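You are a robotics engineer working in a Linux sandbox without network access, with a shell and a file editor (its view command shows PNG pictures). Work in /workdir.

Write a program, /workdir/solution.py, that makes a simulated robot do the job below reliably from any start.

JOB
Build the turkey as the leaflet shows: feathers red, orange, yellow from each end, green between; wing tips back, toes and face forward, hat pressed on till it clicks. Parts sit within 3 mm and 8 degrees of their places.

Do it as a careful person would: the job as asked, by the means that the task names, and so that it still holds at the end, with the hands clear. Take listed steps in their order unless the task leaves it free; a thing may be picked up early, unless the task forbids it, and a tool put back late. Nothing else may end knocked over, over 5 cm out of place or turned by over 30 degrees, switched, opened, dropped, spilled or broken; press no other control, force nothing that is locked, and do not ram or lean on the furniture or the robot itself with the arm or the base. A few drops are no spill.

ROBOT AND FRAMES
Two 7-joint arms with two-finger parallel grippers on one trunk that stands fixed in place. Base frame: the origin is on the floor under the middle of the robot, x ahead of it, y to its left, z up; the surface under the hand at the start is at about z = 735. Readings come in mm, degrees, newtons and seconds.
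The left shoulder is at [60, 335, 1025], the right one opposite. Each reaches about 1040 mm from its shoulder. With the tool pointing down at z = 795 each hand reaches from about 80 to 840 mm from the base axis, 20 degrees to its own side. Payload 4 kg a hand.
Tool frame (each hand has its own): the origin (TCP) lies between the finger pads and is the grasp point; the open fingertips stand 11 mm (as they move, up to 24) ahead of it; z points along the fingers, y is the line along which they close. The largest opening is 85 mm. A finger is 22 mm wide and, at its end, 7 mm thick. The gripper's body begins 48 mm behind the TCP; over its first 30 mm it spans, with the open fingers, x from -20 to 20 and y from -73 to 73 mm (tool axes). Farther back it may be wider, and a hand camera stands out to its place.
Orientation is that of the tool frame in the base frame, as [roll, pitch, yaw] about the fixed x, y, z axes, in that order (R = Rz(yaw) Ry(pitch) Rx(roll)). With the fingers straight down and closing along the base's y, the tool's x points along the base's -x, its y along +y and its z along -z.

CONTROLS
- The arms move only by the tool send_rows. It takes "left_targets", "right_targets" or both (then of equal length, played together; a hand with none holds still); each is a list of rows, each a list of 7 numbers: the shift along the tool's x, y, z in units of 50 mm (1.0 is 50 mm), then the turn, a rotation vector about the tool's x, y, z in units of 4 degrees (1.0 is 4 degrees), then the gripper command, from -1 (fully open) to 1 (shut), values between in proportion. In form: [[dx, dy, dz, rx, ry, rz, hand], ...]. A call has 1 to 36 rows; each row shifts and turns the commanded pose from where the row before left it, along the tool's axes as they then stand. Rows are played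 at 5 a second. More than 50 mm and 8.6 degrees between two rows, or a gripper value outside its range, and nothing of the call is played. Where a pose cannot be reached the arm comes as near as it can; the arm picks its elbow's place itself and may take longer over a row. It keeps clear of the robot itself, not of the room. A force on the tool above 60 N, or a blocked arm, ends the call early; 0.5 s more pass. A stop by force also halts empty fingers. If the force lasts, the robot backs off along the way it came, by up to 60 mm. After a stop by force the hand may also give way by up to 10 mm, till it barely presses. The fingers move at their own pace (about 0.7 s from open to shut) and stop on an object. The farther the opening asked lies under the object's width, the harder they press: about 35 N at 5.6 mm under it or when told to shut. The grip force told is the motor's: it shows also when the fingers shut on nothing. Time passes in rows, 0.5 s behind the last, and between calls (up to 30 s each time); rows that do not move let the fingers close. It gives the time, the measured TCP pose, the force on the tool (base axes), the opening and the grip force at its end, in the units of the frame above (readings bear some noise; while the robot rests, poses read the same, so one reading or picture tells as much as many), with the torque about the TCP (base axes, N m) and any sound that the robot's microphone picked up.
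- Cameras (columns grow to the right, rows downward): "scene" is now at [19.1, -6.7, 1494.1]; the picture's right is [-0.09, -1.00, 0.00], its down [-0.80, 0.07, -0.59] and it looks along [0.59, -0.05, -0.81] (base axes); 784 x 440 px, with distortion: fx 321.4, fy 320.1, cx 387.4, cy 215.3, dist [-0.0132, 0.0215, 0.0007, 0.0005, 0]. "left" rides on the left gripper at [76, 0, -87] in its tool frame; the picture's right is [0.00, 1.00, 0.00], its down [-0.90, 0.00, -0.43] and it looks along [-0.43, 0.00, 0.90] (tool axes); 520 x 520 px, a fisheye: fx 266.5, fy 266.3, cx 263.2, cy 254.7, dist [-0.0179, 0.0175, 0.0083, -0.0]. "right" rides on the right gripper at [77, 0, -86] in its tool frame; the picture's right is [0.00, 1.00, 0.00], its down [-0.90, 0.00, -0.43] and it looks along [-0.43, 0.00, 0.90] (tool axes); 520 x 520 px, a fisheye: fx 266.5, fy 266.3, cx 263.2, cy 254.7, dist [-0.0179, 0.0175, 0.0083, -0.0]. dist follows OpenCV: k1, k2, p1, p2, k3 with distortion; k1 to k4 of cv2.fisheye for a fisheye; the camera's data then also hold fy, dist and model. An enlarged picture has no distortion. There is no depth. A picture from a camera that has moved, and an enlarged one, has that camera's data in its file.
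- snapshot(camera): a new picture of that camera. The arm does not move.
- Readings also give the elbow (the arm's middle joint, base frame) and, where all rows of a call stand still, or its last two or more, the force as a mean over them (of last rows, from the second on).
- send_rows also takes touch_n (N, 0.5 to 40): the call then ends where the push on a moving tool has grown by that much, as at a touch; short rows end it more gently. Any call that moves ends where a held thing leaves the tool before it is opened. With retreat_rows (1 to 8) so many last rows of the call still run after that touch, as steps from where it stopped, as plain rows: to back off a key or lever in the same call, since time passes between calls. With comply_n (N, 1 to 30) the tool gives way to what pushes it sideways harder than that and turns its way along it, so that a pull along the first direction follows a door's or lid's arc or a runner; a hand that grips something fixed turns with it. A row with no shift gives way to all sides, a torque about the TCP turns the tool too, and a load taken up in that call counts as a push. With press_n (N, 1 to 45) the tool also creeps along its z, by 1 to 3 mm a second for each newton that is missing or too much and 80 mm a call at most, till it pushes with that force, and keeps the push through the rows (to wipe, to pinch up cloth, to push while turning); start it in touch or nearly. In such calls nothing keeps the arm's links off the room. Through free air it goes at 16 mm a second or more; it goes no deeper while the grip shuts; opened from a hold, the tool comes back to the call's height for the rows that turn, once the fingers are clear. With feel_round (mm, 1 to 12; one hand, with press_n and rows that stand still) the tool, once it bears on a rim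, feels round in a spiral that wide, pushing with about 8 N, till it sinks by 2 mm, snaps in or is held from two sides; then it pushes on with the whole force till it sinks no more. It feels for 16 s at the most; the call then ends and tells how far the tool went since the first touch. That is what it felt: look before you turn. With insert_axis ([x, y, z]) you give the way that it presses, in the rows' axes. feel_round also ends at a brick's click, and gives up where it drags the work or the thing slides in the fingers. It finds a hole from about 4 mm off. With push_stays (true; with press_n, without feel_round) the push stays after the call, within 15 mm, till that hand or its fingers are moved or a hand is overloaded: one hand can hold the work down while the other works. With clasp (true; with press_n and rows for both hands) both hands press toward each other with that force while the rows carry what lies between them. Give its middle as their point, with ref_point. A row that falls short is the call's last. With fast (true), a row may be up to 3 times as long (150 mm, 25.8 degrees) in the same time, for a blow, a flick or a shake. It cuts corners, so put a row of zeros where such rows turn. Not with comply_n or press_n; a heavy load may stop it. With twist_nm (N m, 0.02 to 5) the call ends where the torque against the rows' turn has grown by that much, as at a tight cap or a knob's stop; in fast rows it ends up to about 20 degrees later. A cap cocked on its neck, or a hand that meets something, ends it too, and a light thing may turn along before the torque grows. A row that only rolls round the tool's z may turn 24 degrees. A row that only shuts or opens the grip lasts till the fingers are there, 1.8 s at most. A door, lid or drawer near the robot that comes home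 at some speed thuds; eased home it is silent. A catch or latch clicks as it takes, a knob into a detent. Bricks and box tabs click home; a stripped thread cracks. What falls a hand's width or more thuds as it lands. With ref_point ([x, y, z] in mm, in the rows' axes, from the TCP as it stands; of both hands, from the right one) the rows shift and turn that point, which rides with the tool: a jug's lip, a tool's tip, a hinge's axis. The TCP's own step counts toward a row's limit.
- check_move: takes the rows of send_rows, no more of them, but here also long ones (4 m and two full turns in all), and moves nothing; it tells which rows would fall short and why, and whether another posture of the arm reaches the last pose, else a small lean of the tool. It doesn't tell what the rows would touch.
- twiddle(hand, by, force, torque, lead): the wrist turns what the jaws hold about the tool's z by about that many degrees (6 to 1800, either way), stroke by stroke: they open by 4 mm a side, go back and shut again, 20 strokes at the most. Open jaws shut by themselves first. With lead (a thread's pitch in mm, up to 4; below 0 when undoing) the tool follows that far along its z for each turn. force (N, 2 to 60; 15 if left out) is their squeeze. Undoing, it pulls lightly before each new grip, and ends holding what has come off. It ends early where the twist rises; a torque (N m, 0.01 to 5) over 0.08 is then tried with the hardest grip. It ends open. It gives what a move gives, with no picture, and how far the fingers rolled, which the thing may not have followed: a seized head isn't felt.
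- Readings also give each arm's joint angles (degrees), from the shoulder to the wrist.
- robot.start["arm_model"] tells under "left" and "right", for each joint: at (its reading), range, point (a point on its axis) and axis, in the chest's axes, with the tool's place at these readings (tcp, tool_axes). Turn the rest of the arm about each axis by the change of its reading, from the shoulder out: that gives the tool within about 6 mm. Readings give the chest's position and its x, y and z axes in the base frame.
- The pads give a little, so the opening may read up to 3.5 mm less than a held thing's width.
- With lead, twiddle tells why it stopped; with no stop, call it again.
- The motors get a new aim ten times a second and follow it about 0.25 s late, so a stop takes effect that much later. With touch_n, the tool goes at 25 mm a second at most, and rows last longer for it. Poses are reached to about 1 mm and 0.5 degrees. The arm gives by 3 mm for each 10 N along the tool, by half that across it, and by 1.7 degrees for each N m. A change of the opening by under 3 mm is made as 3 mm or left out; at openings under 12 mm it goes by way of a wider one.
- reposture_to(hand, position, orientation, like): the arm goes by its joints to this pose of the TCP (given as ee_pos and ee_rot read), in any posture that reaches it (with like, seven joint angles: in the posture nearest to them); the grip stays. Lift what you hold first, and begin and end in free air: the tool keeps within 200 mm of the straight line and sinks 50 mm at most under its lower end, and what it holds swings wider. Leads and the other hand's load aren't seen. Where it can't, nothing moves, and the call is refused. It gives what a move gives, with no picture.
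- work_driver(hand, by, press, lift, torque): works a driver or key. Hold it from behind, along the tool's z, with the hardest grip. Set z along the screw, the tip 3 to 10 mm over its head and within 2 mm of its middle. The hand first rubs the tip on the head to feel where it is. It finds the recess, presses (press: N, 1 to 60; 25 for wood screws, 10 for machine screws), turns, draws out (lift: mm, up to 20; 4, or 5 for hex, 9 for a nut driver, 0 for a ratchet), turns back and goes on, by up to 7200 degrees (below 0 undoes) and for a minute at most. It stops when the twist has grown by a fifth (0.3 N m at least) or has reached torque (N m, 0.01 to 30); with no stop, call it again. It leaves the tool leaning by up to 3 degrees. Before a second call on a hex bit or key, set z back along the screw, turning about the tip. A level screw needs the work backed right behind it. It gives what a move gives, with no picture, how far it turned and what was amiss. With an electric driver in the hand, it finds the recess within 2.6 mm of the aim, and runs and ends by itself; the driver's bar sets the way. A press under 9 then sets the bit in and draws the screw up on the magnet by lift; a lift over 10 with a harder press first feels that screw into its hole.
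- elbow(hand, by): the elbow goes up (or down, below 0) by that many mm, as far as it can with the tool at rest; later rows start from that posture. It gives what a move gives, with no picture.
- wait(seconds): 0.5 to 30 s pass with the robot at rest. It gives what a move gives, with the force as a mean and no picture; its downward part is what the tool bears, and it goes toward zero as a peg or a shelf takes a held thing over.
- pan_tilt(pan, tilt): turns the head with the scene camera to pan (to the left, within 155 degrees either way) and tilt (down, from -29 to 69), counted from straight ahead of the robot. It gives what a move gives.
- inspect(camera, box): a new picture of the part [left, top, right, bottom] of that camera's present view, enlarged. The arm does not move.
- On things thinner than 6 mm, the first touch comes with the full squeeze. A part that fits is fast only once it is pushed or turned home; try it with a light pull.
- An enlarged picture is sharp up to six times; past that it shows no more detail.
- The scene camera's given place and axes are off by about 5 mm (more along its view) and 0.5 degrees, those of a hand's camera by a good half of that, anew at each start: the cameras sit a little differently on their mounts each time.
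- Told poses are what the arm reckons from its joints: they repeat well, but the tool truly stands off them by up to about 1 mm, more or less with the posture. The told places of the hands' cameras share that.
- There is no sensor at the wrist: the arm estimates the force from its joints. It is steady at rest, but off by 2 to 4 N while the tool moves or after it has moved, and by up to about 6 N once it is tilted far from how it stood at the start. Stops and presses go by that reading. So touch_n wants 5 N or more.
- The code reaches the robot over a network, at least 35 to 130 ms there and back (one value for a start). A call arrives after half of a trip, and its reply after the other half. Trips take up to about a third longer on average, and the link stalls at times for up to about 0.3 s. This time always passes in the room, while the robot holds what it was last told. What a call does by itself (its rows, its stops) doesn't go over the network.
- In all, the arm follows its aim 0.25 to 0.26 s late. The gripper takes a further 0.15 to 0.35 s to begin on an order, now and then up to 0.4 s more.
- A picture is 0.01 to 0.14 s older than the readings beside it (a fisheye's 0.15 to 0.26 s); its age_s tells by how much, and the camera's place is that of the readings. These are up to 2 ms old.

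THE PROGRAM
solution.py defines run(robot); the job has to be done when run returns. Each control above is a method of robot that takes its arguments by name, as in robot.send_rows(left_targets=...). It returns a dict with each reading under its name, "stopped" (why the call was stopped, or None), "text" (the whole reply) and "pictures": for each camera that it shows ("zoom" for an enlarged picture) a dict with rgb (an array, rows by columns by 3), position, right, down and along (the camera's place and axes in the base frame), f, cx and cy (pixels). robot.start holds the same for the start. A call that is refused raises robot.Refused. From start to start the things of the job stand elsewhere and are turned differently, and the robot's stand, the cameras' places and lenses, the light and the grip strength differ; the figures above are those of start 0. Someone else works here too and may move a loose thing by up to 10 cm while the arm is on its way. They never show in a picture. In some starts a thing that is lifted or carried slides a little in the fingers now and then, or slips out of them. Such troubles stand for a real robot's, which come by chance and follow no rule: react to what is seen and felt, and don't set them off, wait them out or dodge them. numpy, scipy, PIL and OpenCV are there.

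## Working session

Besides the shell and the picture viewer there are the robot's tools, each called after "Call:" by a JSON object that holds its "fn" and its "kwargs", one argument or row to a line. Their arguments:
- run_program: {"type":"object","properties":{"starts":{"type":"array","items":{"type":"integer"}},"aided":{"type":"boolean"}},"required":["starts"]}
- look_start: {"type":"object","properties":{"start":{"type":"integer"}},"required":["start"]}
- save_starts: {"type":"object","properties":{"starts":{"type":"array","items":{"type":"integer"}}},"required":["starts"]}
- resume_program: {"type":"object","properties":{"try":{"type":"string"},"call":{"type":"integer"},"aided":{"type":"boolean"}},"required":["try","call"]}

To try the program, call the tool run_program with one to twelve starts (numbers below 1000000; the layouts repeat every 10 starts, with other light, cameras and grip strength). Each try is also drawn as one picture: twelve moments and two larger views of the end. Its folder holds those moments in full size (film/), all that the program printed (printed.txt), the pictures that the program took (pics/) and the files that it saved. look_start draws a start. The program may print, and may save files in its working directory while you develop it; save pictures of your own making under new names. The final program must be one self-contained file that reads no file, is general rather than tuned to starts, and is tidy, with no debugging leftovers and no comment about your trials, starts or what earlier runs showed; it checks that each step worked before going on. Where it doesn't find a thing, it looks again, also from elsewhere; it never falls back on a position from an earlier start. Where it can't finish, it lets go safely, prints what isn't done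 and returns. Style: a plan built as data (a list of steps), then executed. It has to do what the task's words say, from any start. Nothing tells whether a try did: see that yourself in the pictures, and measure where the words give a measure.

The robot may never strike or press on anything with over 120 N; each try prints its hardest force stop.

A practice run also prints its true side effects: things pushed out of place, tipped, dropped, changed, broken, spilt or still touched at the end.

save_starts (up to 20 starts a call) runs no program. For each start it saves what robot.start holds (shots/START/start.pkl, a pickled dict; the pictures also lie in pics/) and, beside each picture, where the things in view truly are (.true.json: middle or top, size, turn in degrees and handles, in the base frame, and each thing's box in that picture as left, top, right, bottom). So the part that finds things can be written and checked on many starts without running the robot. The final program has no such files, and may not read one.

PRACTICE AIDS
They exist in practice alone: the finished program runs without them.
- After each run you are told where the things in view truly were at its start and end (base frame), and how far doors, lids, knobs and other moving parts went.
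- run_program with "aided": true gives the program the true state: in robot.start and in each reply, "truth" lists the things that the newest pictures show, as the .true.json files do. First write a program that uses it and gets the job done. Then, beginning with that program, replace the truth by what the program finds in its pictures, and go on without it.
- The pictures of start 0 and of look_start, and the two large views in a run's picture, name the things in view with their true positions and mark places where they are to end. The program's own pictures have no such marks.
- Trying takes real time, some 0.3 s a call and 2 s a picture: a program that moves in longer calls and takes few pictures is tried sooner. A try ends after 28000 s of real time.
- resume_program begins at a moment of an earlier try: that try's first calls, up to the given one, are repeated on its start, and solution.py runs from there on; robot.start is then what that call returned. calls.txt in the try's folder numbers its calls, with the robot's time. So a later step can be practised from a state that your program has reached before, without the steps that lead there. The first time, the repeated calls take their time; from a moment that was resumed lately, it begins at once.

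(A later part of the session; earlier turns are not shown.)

```bash
cd /workdir && cat src/e_arm.py src/f_planning.py src/g_leaflet.py
```

```text
# ----------------------------------------------------------------------------- the arms

DOWN = np.diag([-1.0, 1.0, -1.0, 1.0])
ROW_SHIFT, ROW_TURN, ROWS_PER_CALL, FULL_WIDTH = 50.0, 4.0, 36, 85.0


class Setback(Exception):
    """Something did not go as planned."""


class Lost(Setback):
    """A part is no longer where it was thought to be."""

    def __init__(self, part, what):
        super().__init__(f"the {part.kind.name} {what}")
        self.part = part


def tool_pose(position, azimuth, lean=(0.0, 0.0)):
    """The tool pointing down, turned about the vertical, then leant by a level rotation vector."""
    return shift(*position) @ turn(*lean) @ turn(z=azimuth) @ DOWN


def azimuth_and_lean(pose):
    axis = np.cross(-UP, pose[:3, 2])
    lean = unit(axis) * math.degrees(math.atan2(norm(axis), -pose[2, 2]))
    return heading(turn(*-lean) @ pose @ DOWN), lean[:2]


def fingertip(width):
    """How far the fingertips stand ahead of the TCP at this opening."""
    return math.sqrt(57.1 ** 2 - (width / 2 - 5.5) ** 2) - 32.9


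@functools.cache
def gripper_boxes(width):
    """Boxes that hold the gripper and the wrist, as low and high corners in the tool frame; pads first."""
    tip, inner = fingertip(width), width / 2
    finger = np.array([[(-11, inner, tip - 37.5), (11, inner + 7, tip)],
                       [(-8, inner + 7, tip - 38), (8, inner + 13.5, tip - 6)],
                       [(-14, inner + 1, tip - 48), (14, inner + 14.5, tip - 38)],
                       [(-14, inner + 14, tip - 62), (14, inner + 33, tip - 41.5)],
                       [(-19.5, min(inner + 1, 30), -100), (19.5, max(inner + 15, 22), tip - 46)],
                       [(-15, 20, -100), (15, min(inner + 52, 74), tip - 58)]])
    fixed = [[(-20, -42, -100), (20, 42, -48)], [(30, -15, -118), (100, 15, -82)], [(35, -46, -172), (73, 46, -138)],
             [(-46, -46, -360), (46, 46, -170)], [(-53, -17, -121), (-31, 17, -83.5)],
             *([(-x, -y, -170), (x, y, -96)] for x, y in ((39, 20), (33, 33), (20, 39)))]
    fingers = np.stack([finger, np.sort(finger * (1, -1, 1), 1)], 1).reshape(-1, 2, 3)
    return np.concatenate([fingers, fixed])


@functools.cache
def gripper_kinds(width):
    """The finger pads, modelled closely enough to be matched, their holders, and the rest of the hand."""
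    tip = fingertip(width)
    outline = mirrored([(10.9, tip - 37.2), (10.9, tip - 5), (10.2, tip - 2.5), (8.4, tip - 0.7), (5.9, tip)])
    pads = [moved(slab(outline, 6.5, "black"), shift(y=side * (width + 6.5) / 2)) for side in (-1, 1)]
    pads += [moved(patch(rectangle(33.2, 5.2, 20.6 - tip, side * (width + 7.8) / 2), 10.9, "steel"), turn(y=90))
             for side in (-1, 1)]
    holders = [box(low, high, "black") for low, high in gripper_boxes(width)[2:4]]
    rest = [box(low, high, "any") for low, high in gripper_boxes(width)[4:]]
    return Kind("pads", Mesh(pads), "steel"), Kind("holders", Mesh(holders), "black"), Kind("hand", Mesh(rest), "any")


@dataclass
class Load:
    """A part in the jaws: its pose in the tool frame, the width held, and by what angle it may sit askew."""
    part: Thing
    grip: np.ndarray
    width: float
    skew: float


class Arm:
    """One arm with its gripper and camera."""

    def __init__(self, link, side):
        self.link, self.side = link, side
        self.outward = 1.0 if side == "left" else -1.0
        model = link.reply["arm_model"][side]
        joints = np.array(model["point"]) + link.reply["chest position"]
        self.shoulder = np.r_[joints[0, :2], joints[1, 2]]
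        self.upper, self.fore = norm(joints[3] - self.shoulder), norm(joints[5] - joints[3])
        self.hand = norm(np.subtract(model["tcp"], model["point"][5]))
        self.opening, self.load = FULL_WIDTH, None
        self.park = tool_pose((290.0, 540.0 * self.outward, 1040.0), 110.0 * self.outward)

    @property
    def pose(self):
        pose = shift(*self.link.reply[f"{self.side}_ee_pos"])
        pose[:3, :3] = Rotation.from_euler("xyz", self.link.reply[f"{self.side}_ee_rot"], degrees=True).as_matrix()
        return pose

    @property
    def width(self):
        return self.link.reply[f"{self.side}_width"]

    @property
    def force(self):
        return np.array(self.link.reply[f"{self.side}_contact_force"])

    @property
    def parked(self):
        return norm(difference(self.pose, self.park)) < 20

    @property
    def gripper(self):
        """The gripper, as things that hide others or are in their way."""
        return [Thing(kind, self.pose) for kind in gripper_kinds(round(2 * max(self.width, 0)) / 2)]

    def wrist(self, poses):
        return poses[..., :3, 3] - self.hand * poses[..., :3, 2]

    def posture(self, poses):
        """Reach from shoulder to wrist, bend of the wrist and roll of the last joint, elbow up and out."""
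        along, span = poses[..., :3, 2], self.wrist(poses) - self.shoulder
        reach, ahead = norm(span), unit(span)
        upward = unit(UP - ahead * ahead[..., 2:])
        aside = 0.96 * upward + 0.28 * self.outward * np.cross(upward, ahead)
        base = (reach ** 2 + self.upper ** 2 - self.fore ** 2) / (2 * reach)
        height = np.sqrt(np.maximum(self.upper ** 2 - base ** 2, 0))
        forearm = unit(span - ahead * base[..., None] - aside * height[..., None])
        hinge = np.cross(along, forearm)
        roll = np.arctan2((hinge * poses[..., :3, 0]).sum(-1), (hinge * poses[..., :3, 1]).sum(-1))
        return reach, np.degrees(np.arccos(np.clip((forearm * along).sum(-1), -1, 1))), np.degrees(roll)

    def slack(self, poses):
        """How far the arm is from the ends of its range, in degrees or the like; below 0 is out of reach."""
        reach, bend, roll = self.posture(poses)
        forward = self.wrist(poses)[..., 0] - self.shoulder[0]
        return np.min([(718 - reach) / 3, (reach - 290) / 3, (forward - 180) / 3,
                       bend - 20, 108 - bend, 162 - abs(roll)], 0)

    def glide(self, start, end, pace=1.0):
        """The poses of the rows from start to end, gathering and losing speed gently."""
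        (azimuth, lean), (last_azimuth, last_lean) = azimuth_and_lean(start), azimuth_and_lean(end)
        unroll = self.posture(start)[2] - self.posture(end)[2]
        spin = unroll + wrap(last_azimuth - azimuth - unroll)
        way = end[:3, 3] - start[:3, 3]
        effort = max(norm(way) / 45, math.hypot(spin, norm(last_lean - lean)) / 7.5) / pace
        speeds = [0.35]
        while sum(speeds) < effort:
            speeds = [min(0.35 * (1 + min(k, len(speeds) - k)), 1.0) for k in range(len(speeds) + 1)]
        return [tool_pose(start[:3, 3] + way * s, azimuth + spin * s, lean + (last_lean - lean) * s)
                for s in np.cumsum(speeds) / sum(speeds)]

    def play(self, poses, **options):
        """Sends the rows that lead through these poses; returns why they were cut short, if they were."""
        scale = [ROW_SHIFT] * 3 + [ROW_TURN] * 3
        grip = 1 - 2 * float(np.clip(self.opening, 0, FULL_WIDTH)) / FULL_WIDTH
        rows = [[*(difference(a, b) / scale).tolist(), grip] for a, b in zip([self.pose] + poses, poses)]
        for first in range(0, len(rows), ROWS_PER_CALL):
            self.link.call("send_rows", **{f"{self.side}_targets": rows[first:first + ROWS_PER_CALL]}, **options)
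            if self.link.reply["stopped"]:
                break
        stopped = self.link.reply["stopped"]
        if self.load:
            self.load.part.pose = self.pose @ self.load.grip
            if stopped and "left the tool" in stopped:
                self.link.call("wait", seconds=1)
            if self.width < self.load.width - 4:
                part, self.load = self.load.part, None
                raise Lost(part, "slipped out of the fingers")
        return stopped

    def move(self, *goals, pace=1.0, **options):
        """Glides through the goals. After a push the arm's aim is off, so it may need a second go at the last."""
        for stations in (goals, goals[-1:]):
            poses = [self.pose]
            for goal in stations:
                poses += self.glide(poses[-1], goal, pace) + [goal]
            stopped = self.play(poses[1:] + [goals[-1]] * 2, **options)
            if norm(difference(self.pose, goals[-1])) < 2.5:
                return
            if stopped or norm(self.force) > 14:
                raise Setback(f"the {self.side} arm met something")
        if norm(difference(self.pose, goals[-1])) > 5:
            raise Setback(f"the {self.side} arm fell short")

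    def open_to(self, width):
        self.opening = width
        self.play([self.pose] * 2)


class Link:
    """The robot, its latest readings, and the number of clicks that it has heard."""

    def __init__(self, robot):
        self.robot, self.reply, self.clicks = robot, dict(robot.start), 0

    def call(self, control, **arguments):
        try:
            self.reply.update(getattr(self.robot, control)(**arguments))
        except self.robot.Refused as reason:
            raise Setback(f"{control} was refused: {reason}") from reason
        self.clicks += bool(re.search(r"heard:.*(snap|click)", self.reply["text"]))
        return self.reply


# ----------------------------------------------------------------------------- choosing grips and routes

TABLE, HOVER = 735.0, 75.0
PICK_GAPE, RELEASE_GAPE = 14.0, 6.0
LEAST_ROOM = np.array([0.9] * 4 + [1.5] * 8 + [3.0] * 4 + [0.8] + [1.5] * 3)


def room(points, pose, boxes, heed=30.0):
    """The distance from each box, placed at the pose, to the nearest of the points, up to heed."""
    back = inverse(pose).astype(np.float32)
    local, low, high = back[:3, :3] @ points.T + back[:3, 3:], *boxes.transpose(1, 2, 0).astype(np.float32)
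    near = local[:, None, ((local > low.min(1)[:, None] - heed) & (local < high.max(1)[:, None] + heed)).all(0)]
    outside = np.maximum(np.maximum(low[..., None] - near, near - high[..., None]), 0)
    return np.sqrt((outside * outside).sum(0).min(1, initial=heed ** 2))


def height(poses, boxes):
    """How far the lowest corner of each box is above the table."""
    return np.minimum(poses[..., None, 2, :3] * boxes[:, 0], poses[..., None, 2, :3] * boxes[:, 1]).sum(-1) \
        + poses[..., None, 2, 3] - TABLE


def clouds(things):
    return np.concatenate([thing.cloud for thing in things] + [np.zeros((0, 3))]).astype(np.float32)


@dataclass
class Holds:
    """Ways to hold a part: the tool's pose in the part's frame, the jaws' width, and a cost."""
    tools: np.ndarray
    widths: np.ndarray
    costs: np.ndarray


@functools.cache
def holds_of(kind, with_spares=False):
    found = []
    for pinch in kind.pinches + [replace(spare, cost=spare.cost + 1.5) for spare in kind.spares if with_spares]:
        ahead = X if pinch.axis[2] else -Z
        jaws = shift(*pinch.centre)
        jaws[:3, :3] = np.c_[np.cross(pinch.axis, ahead), pinch.axis, ahead]
        for angle, flip, offset, (rank, bite) in itertools.product(pinch.angles, (0, 180), pinch.offsets,
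                                                                   enumerate(pinch.bites)):
            tool = jaws @ turn(y=angle) @ turn(z=flip) @ shift(offset, 0, bite - fingertip(pinch.width))
            if room(kind.cloud, tool, gripper_boxes(pinch.width + 1), 1).min() > 0.2:
                found.append((tool, pinch.width, pinch.cost + 0.6 * rank + 0.3 * abs(offset)))
    return Holds(*(np.array(column) for column in zip(*found)))


class Place:
    """Where a part lies or is to lie, among other things.

    The part comes and goes by the shift way_out; the jaws come and go along their own axis, by gape wider than it.
    """

    def __init__(self, kind, pose, way_out, gape, things):
        self.kind, self.pose, self.way_out, self.gape = kind, pose, way_out, gape
        self.around = clouds(thing for thing in things if norm(thing.middle - pose[:3, 3]) < 300 + thing.kind.mesh.radius)
        self.all = np.r_[self.around, clouds([Thing(kind, pose)])]

    def slack(self, arm, tools):
        return np.min([arm.slack(poses) for poses in (tools, shift(*self.way_out) @ tools, tools @ shift(z=-HOVER))], 0)

    def spare(self, tool, width, opening, least):
        """The room round each box of the gripper, as a multiple of what it needs; stops at one under least."""
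        stations = [(self.all, tool @ shift(z=-back), opening) for back in (0, 10, 22, 36, 54, HOVER)]
        stations += [(self.around, shift(*self.way_out * share) @ tool, width) for share in (0, 0.15, 0.3, 0.6, 1)]
        spare = np.full(len(LEAST_ROOM), np.inf)
        for points, pose, jaws in stations:
            spare = np.minimum(spare, room(points, pose, gripper_boxes(jaws), 16) / LEAST_ROOM)
            if spare.min() < least:
                break
        return spare

    def admits(self, arm, tool, width, opening, least):
        return (self.slack(arm, tool) > -4 and (height(tool, gripper_boxes(width)) > least * LEAST_ROOM).all()
                and self.spare(tool, width, opening, least).min() >= least)


@dataclass
class Grasp:
    """An arm's tool at a pose where the part, at grip in its frame, lies between jaws that shut from opening to width."""
    arm: Arm
    tool: np.ndarray
    grip: np.ndarray
    width: float
    opening: float
    cost: float


class Berth:
    """The tool poses with which an arm can take a part from a place, or put it there, and what each costs.

    With rocks, the jaws may come askew by these angles and straighten the part as they shut.
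    Whether a pose clears the things around is only worked out once that pose is wanted.
    """

    def __init__(self, arm, place, holds, front=(0, 0, 0), rocks=(0,)):
        self.arm, self.place, self.holds, self.rocks = arm, place, holds, rocks
        rockings = np.array([shift(z=12) @ turn(rock) @ shift(z=-12) for rock in rocks])
        tools = place.pose @ np.array(place.kind.twins)[:, None] @ holds.tools[:, None, None] @ rockings
        self.tools = tools.reshape(len(tools), -1, 4, 4)
        self.costs = np.full(self.tools.shape[:2], np.inf)
        self.checked = np.zeros(self.costs.shape, bool)
        leans = np.degrees(np.arccos(np.clip(-self.tools[..., 2, 2], -1, 1)))
        for width in set(holds.widths):
            index = np.nonzero((leans < 65) & (holds.widths == width)[:, None])
            tools = self.tools[index]
            slack = place.slack(arm, tools)
            fits = (slack > 0) & (height(tools, gripper_boxes(width)) > 1.4 * LEAST_ROOM).all(1)
            costs = (leans[index] / 35) ** 2 + 2 * np.exp(-slack.clip(0) / 8) + 4 * np.maximum(-tools[:, :3, 0] @ front, 0)
            self.costs[index] = np.where(fits, costs + abs(np.array(rocks))[index[1] % len(rocks)] / 2, np.inf)

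    def opening(self, hold, option):
        askew = abs(self.rocks[option % len(self.rocks)])
        return min(self.holds.widths[hold] + self.place.gape + 0.8 * askew, FULL_WIDTH)

    def settled(self, hold):
        """Whether the cheapest pose of this hold has been checked; if not, it is checked now."""
        option = self.costs[hold].argmin()
        if self.checked[hold, option]:
            return True
        spare = self.place.spare(self.tools[hold, option], self.holds.widths[hold], self.opening(hold, option), 1)
        self.checked[hold, option] = True
        self.costs[hold, option] += np.inf if spare.min() < 1 else (np.maximum(1 - spare / 4, 0) ** 2).sum()
        return False

    def grasp(self, hold):
        holds, option = self.holds, self.costs[hold].argmin()
        return Grasp(self.arm, self.tools[hold, option], inverse(holds.tools[hold]), holds.widths[hold],
                     self.opening(hold, option), holds.costs[hold] / 2 + self.costs[hold, option])


def cheapest_holds(berths, limit):
    """The holds that suit all the berths at a cost under the limit, cheapest first, and no two alike."""
    holds = berths[0].holds
    totals = holds.costs + sum(berth.costs.min(1) for berth in berths)
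    while totals.min() < limit:
        hold = totals.argmin()
        if all(berth.settled(hold) for berth in berths):
            yield hold
            unlike = abs(holds.tools - holds.tools[hold])
            totals[(unlike[:, :3, 3].max(1) < 9) & (unlike[:, :3, :3].max((1, 2)) < 0.2)] = np.inf
        else:
            totals[hold] = holds.costs[hold] + sum(berth.costs[hold].min() for berth in berths)


def best_carry(source, target, limit):
    """The two grasps of the cheapest carry from one berth to another, or None."""
    hold = next(cheapest_holds((target, source), limit), None)
    return None if hold is None else [source.grasp(hold), target.grasp(hold)]


def cost_of(grasps):
    return sum(grasp.cost for grasp in grasps)


def hands_clear(give, take, relative, least):
    """Whether the taker can come in, and the giver go, with the taker's tool at that pose to the giver's."""
    for (still, moving), pose in (((give, take), relative), ((take, give), inverse(relative))):
        points = clouds(Thing(kind, np.eye(4)) for kind in gripper_kinds(still.width))
        boxes = gripper_boxes(min(moving.width + PICK_GAPE, FULL_WIDTH))
        if any(room(points, pose @ shift(z=-back), boxes, 6).min() < least for back in (0, 15, 35, HOVER)):
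            return False
    return True


def meeting(give, take, relative, spot, things):
    """Poses for both tools, as low over the spot as may be, with each arm on its own side; or None."""
    frame, points = shift(*relative[:3, 3] / 2), clouds(things)
    up, across = -unit(Z + relative[:3, 2]), unit(Z - relative[:3, 2])
    frame[:3, :3] = np.c_[across, np.cross(up, across), up]
    turns = np.array([turn(z=yaw - 90 * give.arm.outward) @ turn(x, y)
                      for yaw in range(-60, 61, 15) for x in range(-45, 46, 15) for y in (-20, 0, 20)])
    for level in range(850, 1010, 30):
        givers = shift(*spot, level) @ turns @ inverse(frame)
        pairs = (give, givers), (take, givers @ relative)
        slack = np.min([grasp.arm.slack(tools @ shift(z=-back)) for grasp, tools in pairs for back in (0, HOVER)], 0)
        slack = np.minimum(slack, 100 * np.min([-tools[:, 2, 2] - 0.3 for _, tools in pairs], 0))
        for best in np.argsort(-slack)[:6]:
            hands = [(tools[best], gripper_boxes(FULL_WIDTH)) for _, tools in pairs]
            if slack[best] > 6 and all(min(room(points, *hand).min(), height(*hand).min()) > 28 for hand in hands):
                return [replace(grasp, tool=tools[best], cost=0.0) for grasp, tools in pairs]
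    return None


def best_handover(source, target, spot, things):
    """The four grasps that take a part from one arm's berth to the other's by way of a meeting in the air, or None."""
    gives, takes = ([berth.grasp(hold) for hold in itertools.islice(cheapest_holds([berth], 9), count)]
                    for berth, count in ((source, 40), (target, 10)))
    for give, take in sorted(itertools.product(gives, takes), key=cost_of):
        for twin in source.place.kind.twins[::math.ceil(len(source.place.kind.twins) / 8)]:
            relative = give.grip @ twin @ inverse(take.grip)
            if -0.6 < relative[2, 2] < 0.4 and hands_clear(give, take, relative, 5):
                if in_the_air := meeting(give, take, relative, spot, things):
                    return [give, *in_the_air, take]
    return None


def within_reach(arm, pose):
    """The pose, drawn in toward the shoulder if the arm is too short for it."""
    for _ in range(40):
        if arm.posture(pose)[0] < 712:
            break
        pose = shift(*5 * unit((arm.shoulder - pose[:3, 3])[:2])) @ pose
    return pose


def route(arm, goal, things):
    """Stations to the goal: straight up, across at the lowest height that clears everything, and straight down.

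    Where something overhangs, the tool leaves or arrives along its own axis.
    """
    start, points = arm.pose, clouds(things)
    bodies = [(np.eye(4), gripper_boxes(round(max(arm.width, arm.opening))))]
    if arm.load:
        mesh = arm.load.part.kind.mesh
        bodies.append((arm.load.grip, np.array([[mesh.middle - mesh.size / 2, mesh.middle + mesh.size / 2]])))

    def space(pose):
        return min(min(room(points, pose @ offset, boxes).min(), height(pose @ offset, boxes).min())
                   for offset, boxes in bodies)

    def free(first, last, pace, least=None):
        if least is None:
            least = min(space(first), space(last))
            least = min(0.6 * least, least - 0.3, 8.0)
        poses = [first] + arm.glide(first, last, pace)
        return arm.slack(np.array(poses)).min() > leeway and all(space(pose) >= least for pose in poses)

    leeway = min(arm.slack(start), arm.slack(goal), 0) - 3
    if norm(difference(start, goal)) < 40 and free(start, goal, 0.2):
        return [goal]
    for leeway, out, back in itertools.product((leeway, leeway - 12), (0, 60), (0, 60)):
        first, last = start @ shift(z=-out), goal @ shift(z=-back)
        for level in np.arange(min(first[2, 3], last[2, 3]), 1120, 20):
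            up, over = (within_reach(arm, shift(z=max(level - pose[2, 3], 0)) @ pose) for pose in (first, last))
            if free(up, over, 0.6, 18) and free(first, up, 0.3) and free(over, last, 0.3):
                stations = [start, first, up, over, last, goal]
                return [b for a, b in zip(stations, stations[1:]) if norm(difference(a, b)) > 1 or b is goal]
    raise Setback(f"there is no free way for the {arm.side} arm")


# ----------------------------------------------------------------------------- the leaflet, as data


@dataclass(eq=False)
class Step:
    """A part goes to its seat on the host, the last depth mm of the way along the direction push.

    It is let go drop mm early and then settles by the nudge sag; it can be pushed on round the mouth of its hole.
    Once the part named under is on, it can't be taken off again.
    """
    name: str
    kind: Kind
    host: str = None
    seat: np.ndarray = None
    depth: float = 0.0
    push: tuple = (0, 0, -1)
    drop: float = 0.0
    sag: tuple = (0,) * 6
    mouth: tuple = None
    under: str = None
    clicks: bool = False

    def play(self, along, about):
        """The spread of a part on its peg or in its hole: so many mm along it and degrees about it, and little else."""
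        return np.r_[np.maximum(along * np.abs(self.push), 0.6), np.maximum(about * np.abs(self.push), 1.5)]


SIDES = (("right", -1), ("left", 1))
PLAN = [
    Step("log slice", LOG),
    Step("tail block", BLOCK, "log slice", shift(0, SLOT_Y, LOG_TOP - SLOT_DEPTH), SLOT_DEPTH),
    *(Step(f"feather {index + 1}", FEATHERS[FEATHER_COLOURS[index]], "tail block",
           socket(index) @ shift(z=FAN_RADIUS - SOCKET_DEPTH), SOCKET_DEPTH) for index in (0, 6, 1, 5, 2, 4, 3)),
    *(Step(f"{name} foot", FOOT, "log slice", shift(side * PEG_X, PEG_Y, LOG_TOP), 44, drop=6, under=f"{name} bead")
      for name, side in SIDES),
    *(Step(f"{name} bead", BEAD, "log slice", shift(side * PEG_X, PEG_Y, LOG_TOP + 10), 34, under="body")
      for name, side in SIDES),
    Step("body", BODY, "log slice", shift(0, PEG_Y, LOG_TOP + 28), 16),
    *(Step(f"{name} wing", WING, "body", shift(side * 35, 0, 12), 15, (-side, 0, 0),
           sag=(0, -1.9, 0, -6, 0, 0), mouth=(6 * side, 0, 18)) for name, side in SIDES),
    Step("collar", COLLAR, "body", shift(z=56), 22, under="head"),
    Step("head", HEAD, "body", shift(z=64), 14),
    Step("hat", HAT, "head", shift(z=51), 9, clicks=True),
]
```

```bash
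cd /workdir && cat src/h_eyes.py src/i_bench.py
```

```text
# ----------------------------------------------------------------------------- the cameras

CORNERS = np.array(list(itertools.product((-1, 1), repeat=3)))


def view_of(picture):
    pose = shift(*picture["position"])
    pose[:3, :3] = Rotation.from_matrix(np.c_[picture["right"], picture["down"], picture["along"]]).as_matrix()
    return View(tone_of(picture["rgb"]), pose, picture["f"], np.array([picture["cx"], picture["cy"]]))


class Camera:
    """The camera on an arm or on the head; fix is how far it has been found to sit off its told pose."""

    def __init__(self, link, name, arm=None):
        self.link, self.name, self.arm = link, name, arm
        self.plain = view_of(link.reply["pictures"][name])
        self.mount = inverse(self.carrier) @ self.plain.pose
        self.fix = np.eye(4)
        self.spread = (2.5, 2.5, 5, 0.3, 0.3, 0.3) if arm else (5, 5, 10, 0.5, 0.5, 0.5)

    @property
    def carrier(self):
        return self.arm.pose if self.arm else np.eye(4)

    def frame(self, points):
        """The box of the plain picture in which these points show."""
        local = apply(inverse(self.carrier @ self.mount @ self.fix), points)
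        angles = np.arctan2(norm(local[:, :2]), local[:, 2])
        pixels = unit(local[:, :2]) * (angles if self.arm else np.tan(angles))[:, None] * self.plain.f + self.plain.centre
        size = np.array(self.plain.tones.shape[1::-1])
        border = 40 if self.arm else 0
        low = np.clip(pixels.min(0), border, size - border - 60)
        return np.r_[low, np.clip(pixels.max(0), low + 60, size - border)]

    def enlarge(self, box):
        view = view_of(self.link.call("inspect", camera=self.name, box=[int(n) for n in box])["pictures"]["zoom"])
        return replace(view, pose=view.pose @ self.fix, spread=self.spread)

    def look(self, point, radius):
        """An enlarged view of a ball in the room."""
        axes = (self.carrier @ self.mount)[:3, :2].T
        return self.enlarge(self.frame(point + radius * np.r_[axes, -axes]))

    def adopt(self, view, spread):
        """Takes a fitted view's pose as the camera's true one."""
        self.fix, self.spread = inverse(self.carrier @ self.mount) @ view.pose, spread

    def panorama(self, points, f=1100.0):
        """One sharp view of all the points, joined from four enlargements."""
        low, high = self.frame(points).reshape(2, 2)
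        starts = [low + 0.46 * (high - low) * corner for corner in itertools.product((0, 1), repeat=2)]
        tiles = [self.enlarge(np.r_[start, start + 0.54 * (high - low)]) for start in starts]
        centre = f * np.max([tile.centre / tile.f for tile in tiles], 0)
        size = centre + f * np.max([(tile.tones.shape[1::-1] - tile.centre) / tile.f for tile in tiles], 0)
        sums = np.zeros((int(size[1]), int(size[0]), 4), np.float32)
        for tile in tiles:
            feathering = np.outer(*(np.minimum(np.arange(n), np.arange(n)[::-1]).clip(0, 40) for n in tile.tones.shape[:2]))
            layer = cv2.warpAffine(np.dstack([tile.tones, feathering.astype(np.float32)]),
                                   np.c_[np.eye(2) * f / tile.f, centre - tile.centre * f / tile.f], sums.shape[1::-1])
            both = (layer[..., 3] > 0) & (sums[..., 3] > 0)
            if both.any():
                layer[..., :3] += np.median(sums[both, :3] / sums[both, 3:] - layer[both, :3], 0)
            sums += np.dstack([layer[..., :3] * layer[..., 3:], layer[..., 3]])
        tones = np.where(sums[..., 3:] > 0, sums[..., :3] / np.maximum(sums[..., 3:], 1e-6), 4).astype(np.float32)
        return View(tones, tiles[0].pose, f, centre, self.spread)

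    def calibrate(self):
        """Finds how the camera sits on the hand from the look of the open finger pads."""
        pads, holders, _ = (Thing(kind, self.arm.pose) for kind in gripper_kinds(self.arm.width))
        view = self.enlarge(self.frame(apply(pads.pose, pads.kind.mesh.middle + CORNERS * (20, 58, 24))))
        fit([view], [Play([pads], pads.pose, (0.01,) * 6)], [pads, holders], (10, 5, 2.5, 1.2))
        confirmed = support(pads, [view], [pads, holders]) > 0.4
        if confirmed:
            self.adopt(view, (0.4, 0.4, 0.6, 0.2, 0.2, 0.2))
        return confirmed

    def vantages(self, focus, points, things, elevation, distance):
        """Tool poses from which this hand's camera sees many of the points, each with its bearing; best first."""
        arm, around, found = self.arm, clouds(things), []
        hand = gripper_boxes(FULL_WIDTH)
        for bearing, roll in itertools.product(range(0, 360, 20), range(0, 360, 30)):
            outward = apply(turn(z=bearing) @ turn(y=-elevation), X)
            tool = turn(z=bearing) @ turn(y=min(max(70 - elevation, 0), 45)) @ turn(z=roll) @ DOWN
            eye = focus + distance * outward
            tool = shift(*eye - apply(tool, self.mount[:3, 3])) @ tool
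            sight = -outward @ tool[:3, :3]
            if sight @ self.mount[:3, 2] < 0.88 or sight[0] < -0.4 or arm.slack(tool) < 3:
                continue
            if min(room(around, tool, hand).min(), height(tool, hand).min()) > 25:
                seen = trace(eye, unit(points - eye), things)[0] > norm(points - eye) - 1
                found.append((seen.mean() - 0.2 * math.exp(-arm.slack(tool) / 15), bearing, tool))
        return [vantage[1:] for vantage in sorted(found, key=lambda vantage: -vantage[0])]


def hue_of(feather, view, scene):
    """Where a feather's colour lies on the way from red over orange and yellow to green."""
    pixels = view.project(feather.cloud)
    own = pixels[cast(view, pixels, scene)[1] == scene.index(feather)]
    _, red, yellow = np.median(view.read(own if len(own) else pixels), 0)
    return math.atan2(yellow, red)
# ----------------------------------------------------------------------------- what is where

GLIMPSED, SEEN, SURE = 0.12, 0.25, 0.4
LIFT, STANDOFF = 25.0, 14.0
KIT = [step.kind for step in PLAN]
SEARCH_ORDER = [LOG, BLOCK, BODY, HEAD, HAT, FOOT, BEAD, WING, COLLAR, *FEATHERS.values()]


def yaws_of(kind, rest, step=12):
    """Turns about the vertical that cover all the looks of a part that lies this way up."""
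    return np.arange(0, 360 / sum((rest @ twin)[2] @ rest[2] > 0.999 for twin in kind.twins), step)


def upright_poses(kind, spot):
    return [standing(kind, np.eye(4), yaw, spot, TABLE) for yaw in yaws_of(kind, np.eye(4))]


class Bench:
    """What is known of the table: the mat, the leaflet, the rack, the loose parts and the built ones."""

    def __init__(self, plain):
        self.mat = mat_outline(plain, TABLE)
        poses = [standing(LEAFLET, np.eye(4), yaw, self.mat.mean(0) + (180, 0), TABLE) for yaw in range(-110, -69, 4)]
        _, self.leaflet = recognise(LEAFLET, [plain], poses, [], 280)
        self.rack, self.loose, self.built, self.clicked = [], [], {}, set()
        self.site, self.last_loss = None, np.r_[self.mat.mean(0), TABLE]

    @property
    def things(self):
        return [self.leaflet] + self.rack[:1] + self.loose + self.turkey

    @property
    def turkey(self):
        return list(self.built.values())

    def without(self, *parts):
        return [thing for thing in self.things if thing not in parts]

    def missing(self, kind):
        return KIT.count(kind) - sum(thing.kind is kind for thing in self.things)

    def forget(self, part):
        self.last_loss = part.middle
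        self.rack, self.loose = ([thing for thing in things if thing is not part] for things in (self.rack, self.loose))

    # --- finding things

    def on_mat(self, points):
        return inside_by(self.mat, points) > 8

    def any_poses(self, kind, spot):
        """All the ways a part could lie at a spot: on the table, or on the log or the rack if they are there."""
        floors = [TABLE] + [TABLE + top for thing in self.things for base, top in ((LOG, LOG_TOP), (RACK, RACK_TOP))
                            if thing.kind is base and norm(thing.cloud[:, :2] - spot[:2]).min() < 15]
        return [standing(kind, rest, yaw, spot, floor)
                for floor in floors for rest, _ in kind.rests for yaw in yaws_of(kind, rest)]

    def homes(self, kind):
        """The seats and slots into which a part may have fallen."""
        poses = [self.seat_of(step) for step in PLAN if step.kind is kind and step.host in self.built]
        if kind in FEATHERS.values():
            poses += [rack.pose @ shift(x, y, RACK_FLOOR) for rack in self.rack[:1] for x, y in RACK_SLOTS]
        return [pose for pose in poses if all(norm(thing.pose[:3, 3] - pose[:3, 3]) > 4 for thing in self.things)]

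    def possible(self, part):
        """Whether a part could lie like this: with nothing reaching into it, or else on a peg or in a hole."""
        planes = ConvexHull(part.kind.mesh.vertices).equations
        depths = (apply(inverse(part.pose), clouds(self.things)) @ planes[:, :3].T + planes[:, 3]).max(1)
        return ((depths < -2.5).sum() < 6 or self.step_under(part)
                or any(norm(home[:3, 3] - part.pose[:3, 3]) < 6 for home in self.homes(part.kind)))

    def best_of(self, matches, least):
        """The things that are rated high enough and are not yet known, best first."""
        chosen = []
        for rating, thing in sorted(matches, key=lambda match: -match[0]):
            twins = [other for other in self.things if other.kind is thing.kind]
            if rating > least and all(norm(thing.middle - other.middle) > 10 for other in chosen + twins):
                chosen.append(thing)
        return chosen

    def standing_ones(self, kind, view, count):
        """The best matches for a part that stands upright anywhere on the mat."""
        spots = sightings(kind, view, self.things, TABLE, self.on_mat, count + 3)
        return self.best_of([recognise(kind, [view], upright_poses(kind, spot), self.things, 0.7 * kind.mesh.radius)
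                             for spot in spots], SEEN)[:count]

    def guesses(self, kind, view, hand):
        """Whatever may be the part, lying in any way, best first."""
        scene = self.things + hand
        matches = [recognise(kind, [view], [pose], scene, 8) for pose in self.homes(kind)]
        for spot in sightings(kind, view, scene, TABLE, self.on_mat, 4, on_things=True):
            matches.append(recognise(kind, [view], self.any_poses(kind, spot), scene, 0.7 * kind.mesh.radius + 5))
        return list(filter(self.possible, self.best_of(matches, GLIMPSED)))

    def find_rack(self, view):
        """Adds the rack and the feathers in it, told apart by their hues."""
        for full in self.standing_ones(FULL_RACK, view, 1):
            feathers = [Thing(FEATHERS["orange"], full.pose @ shift(x, y, RACK_FLOOR)) for x, y in RACK_SLOTS]
            hues = [hue_of(feather, view, feathers) for feather in feathers]
            colours = sorted(FEATHER_COLOURS, key=list(FEATHERS).index)
            feathers = [Thing(FEATHERS[colour], feathers[index].pose) for index, colour in zip(np.argsort(hues), colours)]
            self.rack = [Thing(RACK, full.pose)] + feathers
            self.loose += feathers

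    def search(self, view):
        """Adds the parts that stand in view and are not yet known."""
        for kind in SEARCH_ORDER:
            if kind is BLOCK and not self.rack:
                self.find_rack(view)
            if self.missing(kind) and kind not in FEATHERS.values():
                self.loose += self.standing_ones(kind, view, self.missing(kind))

    def review(self, view):
        """Follows whatever has been pushed or moved since it was last seen."""
        for group in filter(None, (self.turkey, self.rack)):
            whole, scene = joined(group), self.without(*group)
            rating, seen = recognise(whole.kind, [view], [whole.pose], scene, 15)
            if rating < SURE:
                rating, seen = recognise(whole.kind, [view], upright_poses(whole.kind, whole.middle), scene, 130)
            if rating > SEEN and max(gap(whole.kind, whole.pose, seen.pose)) > 6:
                for thing in group:
                    thing.pose = seen.pose @ inverse(whole.pose) @ thing.pose
        for part in [part for part in self.loose if part not in self.rack and part.upright]:
            if recognise(part.kind, [view], [part.pose], self.without(part), 12)[0] < SEEN:
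                self.loose.remove(part)
                self.loose += self.standing_ones(part.kind, view, 1) or [part]

    # --- the turkey

    def seat_of(self, step):
        return self.built[step.host].pose @ step.seat

    def misfit(self, part, step):
        """How far a part is short of its seat, how far beside it, and by what angle it is turned from it."""
        seat = self.seat_of(step) @ nudge(step.sag)
        off = difference(seat, part.kind.nearest(part.pose, seat))
        return -off[:3] @ step.push, norm(np.cross(off[:3], step.push)), norm(off[3:])

    def step_under(self, part):
        """The step on whose peg or in whose hole a loose part sits, if any."""
        for step in PLAN:
            if step.kind is part.kind and step.host in self.built:
                short, beside, _ = self.misfit(part, step)
                if beside < 6 and -12 < short < step.depth + 2:
                    return step
        return None

    def way_out(self, part):
        """The shift that frees a loose part: off its peg or out of its hole if it is on one, else up."""
        if step := self.step_under(part):
            return self.seat_of(step)[:3, :3] @ step.push * (self.misfit(part, step)[0] - step.depth - STANDOFF)
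        return UP * LIFT

    def carried_by(self, name):
        """A built part and all that sits on it."""
        return [self.built[name]] + [thing for step in PLAN if step.host == name and step.name in self.built
                                     for thing in self.carried_by(step.name)]

    def turkey_plays(self):
        """How the log may have slid, and each built part within its seat; the parts start out square in their seats."""
        plays = []
        for step in PLAN:
            if step.name in self.built:
                thing = self.built[step.name]
                if step.host:
                    thing.pose = self.seat_of(step) @ nudge(step.sag)
                spread = (0.4, 0.4, 0.3, 0.5, 0.7, 1.5) if step.host else (2, 2, 0.6, 0.15, 0.15, 2)
                plays.append(Play(self.carried_by(step.name), thing.pose, spread))
        return plays

    # --- making room

    def in_the_way(self, site):
        """The things that the turkey would cover or hem in at this site."""
        def crowded(thing):
            x, y, _ = apply(inverse(site), thing.cloud).T
            return min(np.hypot(x, y).min() - 120, np.hypot(np.maximum(abs(x) - 125, 0), y - SLOT_Y).min() - 70) < 0
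        return [thing for thing in self.things if thing.kind is not LOG and crowded(thing)]

    def choose_site(self):
        """Where to build: within easy reach of both arms, with little in the way, facing just past the head."""
        def site_at(x, y):
            return shift(x, y, TABLE) @ turn(z=math.degrees(math.atan2(y, x)) - 105)

        def cost(site):
            blocking = sum(1 if thing in self.loose else 20 for thing in self.in_the_way(site))
            tall = clouds(thing for thing in self.things if thing.kind in (RACK, BLOCK))
            tail = apply(site, [(x, SLOT_Y, 0) for x in (-125, 0, 125)])
            nearness = np.maximum(150 - norm(tall[:, None, :2] - tail[:, :2]).min(initial=150), 0) / 20
            return blocking + nearness + (norm(site[:2, 3] - (430, -20)) / 90) ** 2

        sites = [site_at(x, y) for x in range(390, 531, 20) for y in range(-110, 91, 20)]
        self.site = min(sites, key=lambda site: cost(site) + max(100 - inside_by(self.mat, site[:2, 3]), 0))

    def free_spot(self, part, arms):
        """An open spot on the mat, within easy reach of these arms and not far from the part."""
        spots = np.array(list(itertools.product(range(300, 760, 25), range(-650, 500, 25))), float)
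        turkey = apply(self.site, [(x, SLOT_Y, 0) for x in range(-125, 126, 25)] + level(circle(84), 0))
        others = np.r_[clouds(self.without(part))[::5, :2], turkey[:, :2]]
        space = np.minimum(cKDTree(others).query(spots)[0], inside_by(self.mat, spots) + 20) - part.kind.mesh.radius
        reach = np.array([norm(spots - arm.shoulder[:2]) for arm in arms])
        cost = np.maximum(90 - space, 0) / 10 + np.maximum(reach.max(0) - 600, 0) / 15 + np.maximum(400 - reach.min(0), 0) / 15
        return spots[(cost + norm(spots - part.middle[:2]) / 300).argmin()]
```

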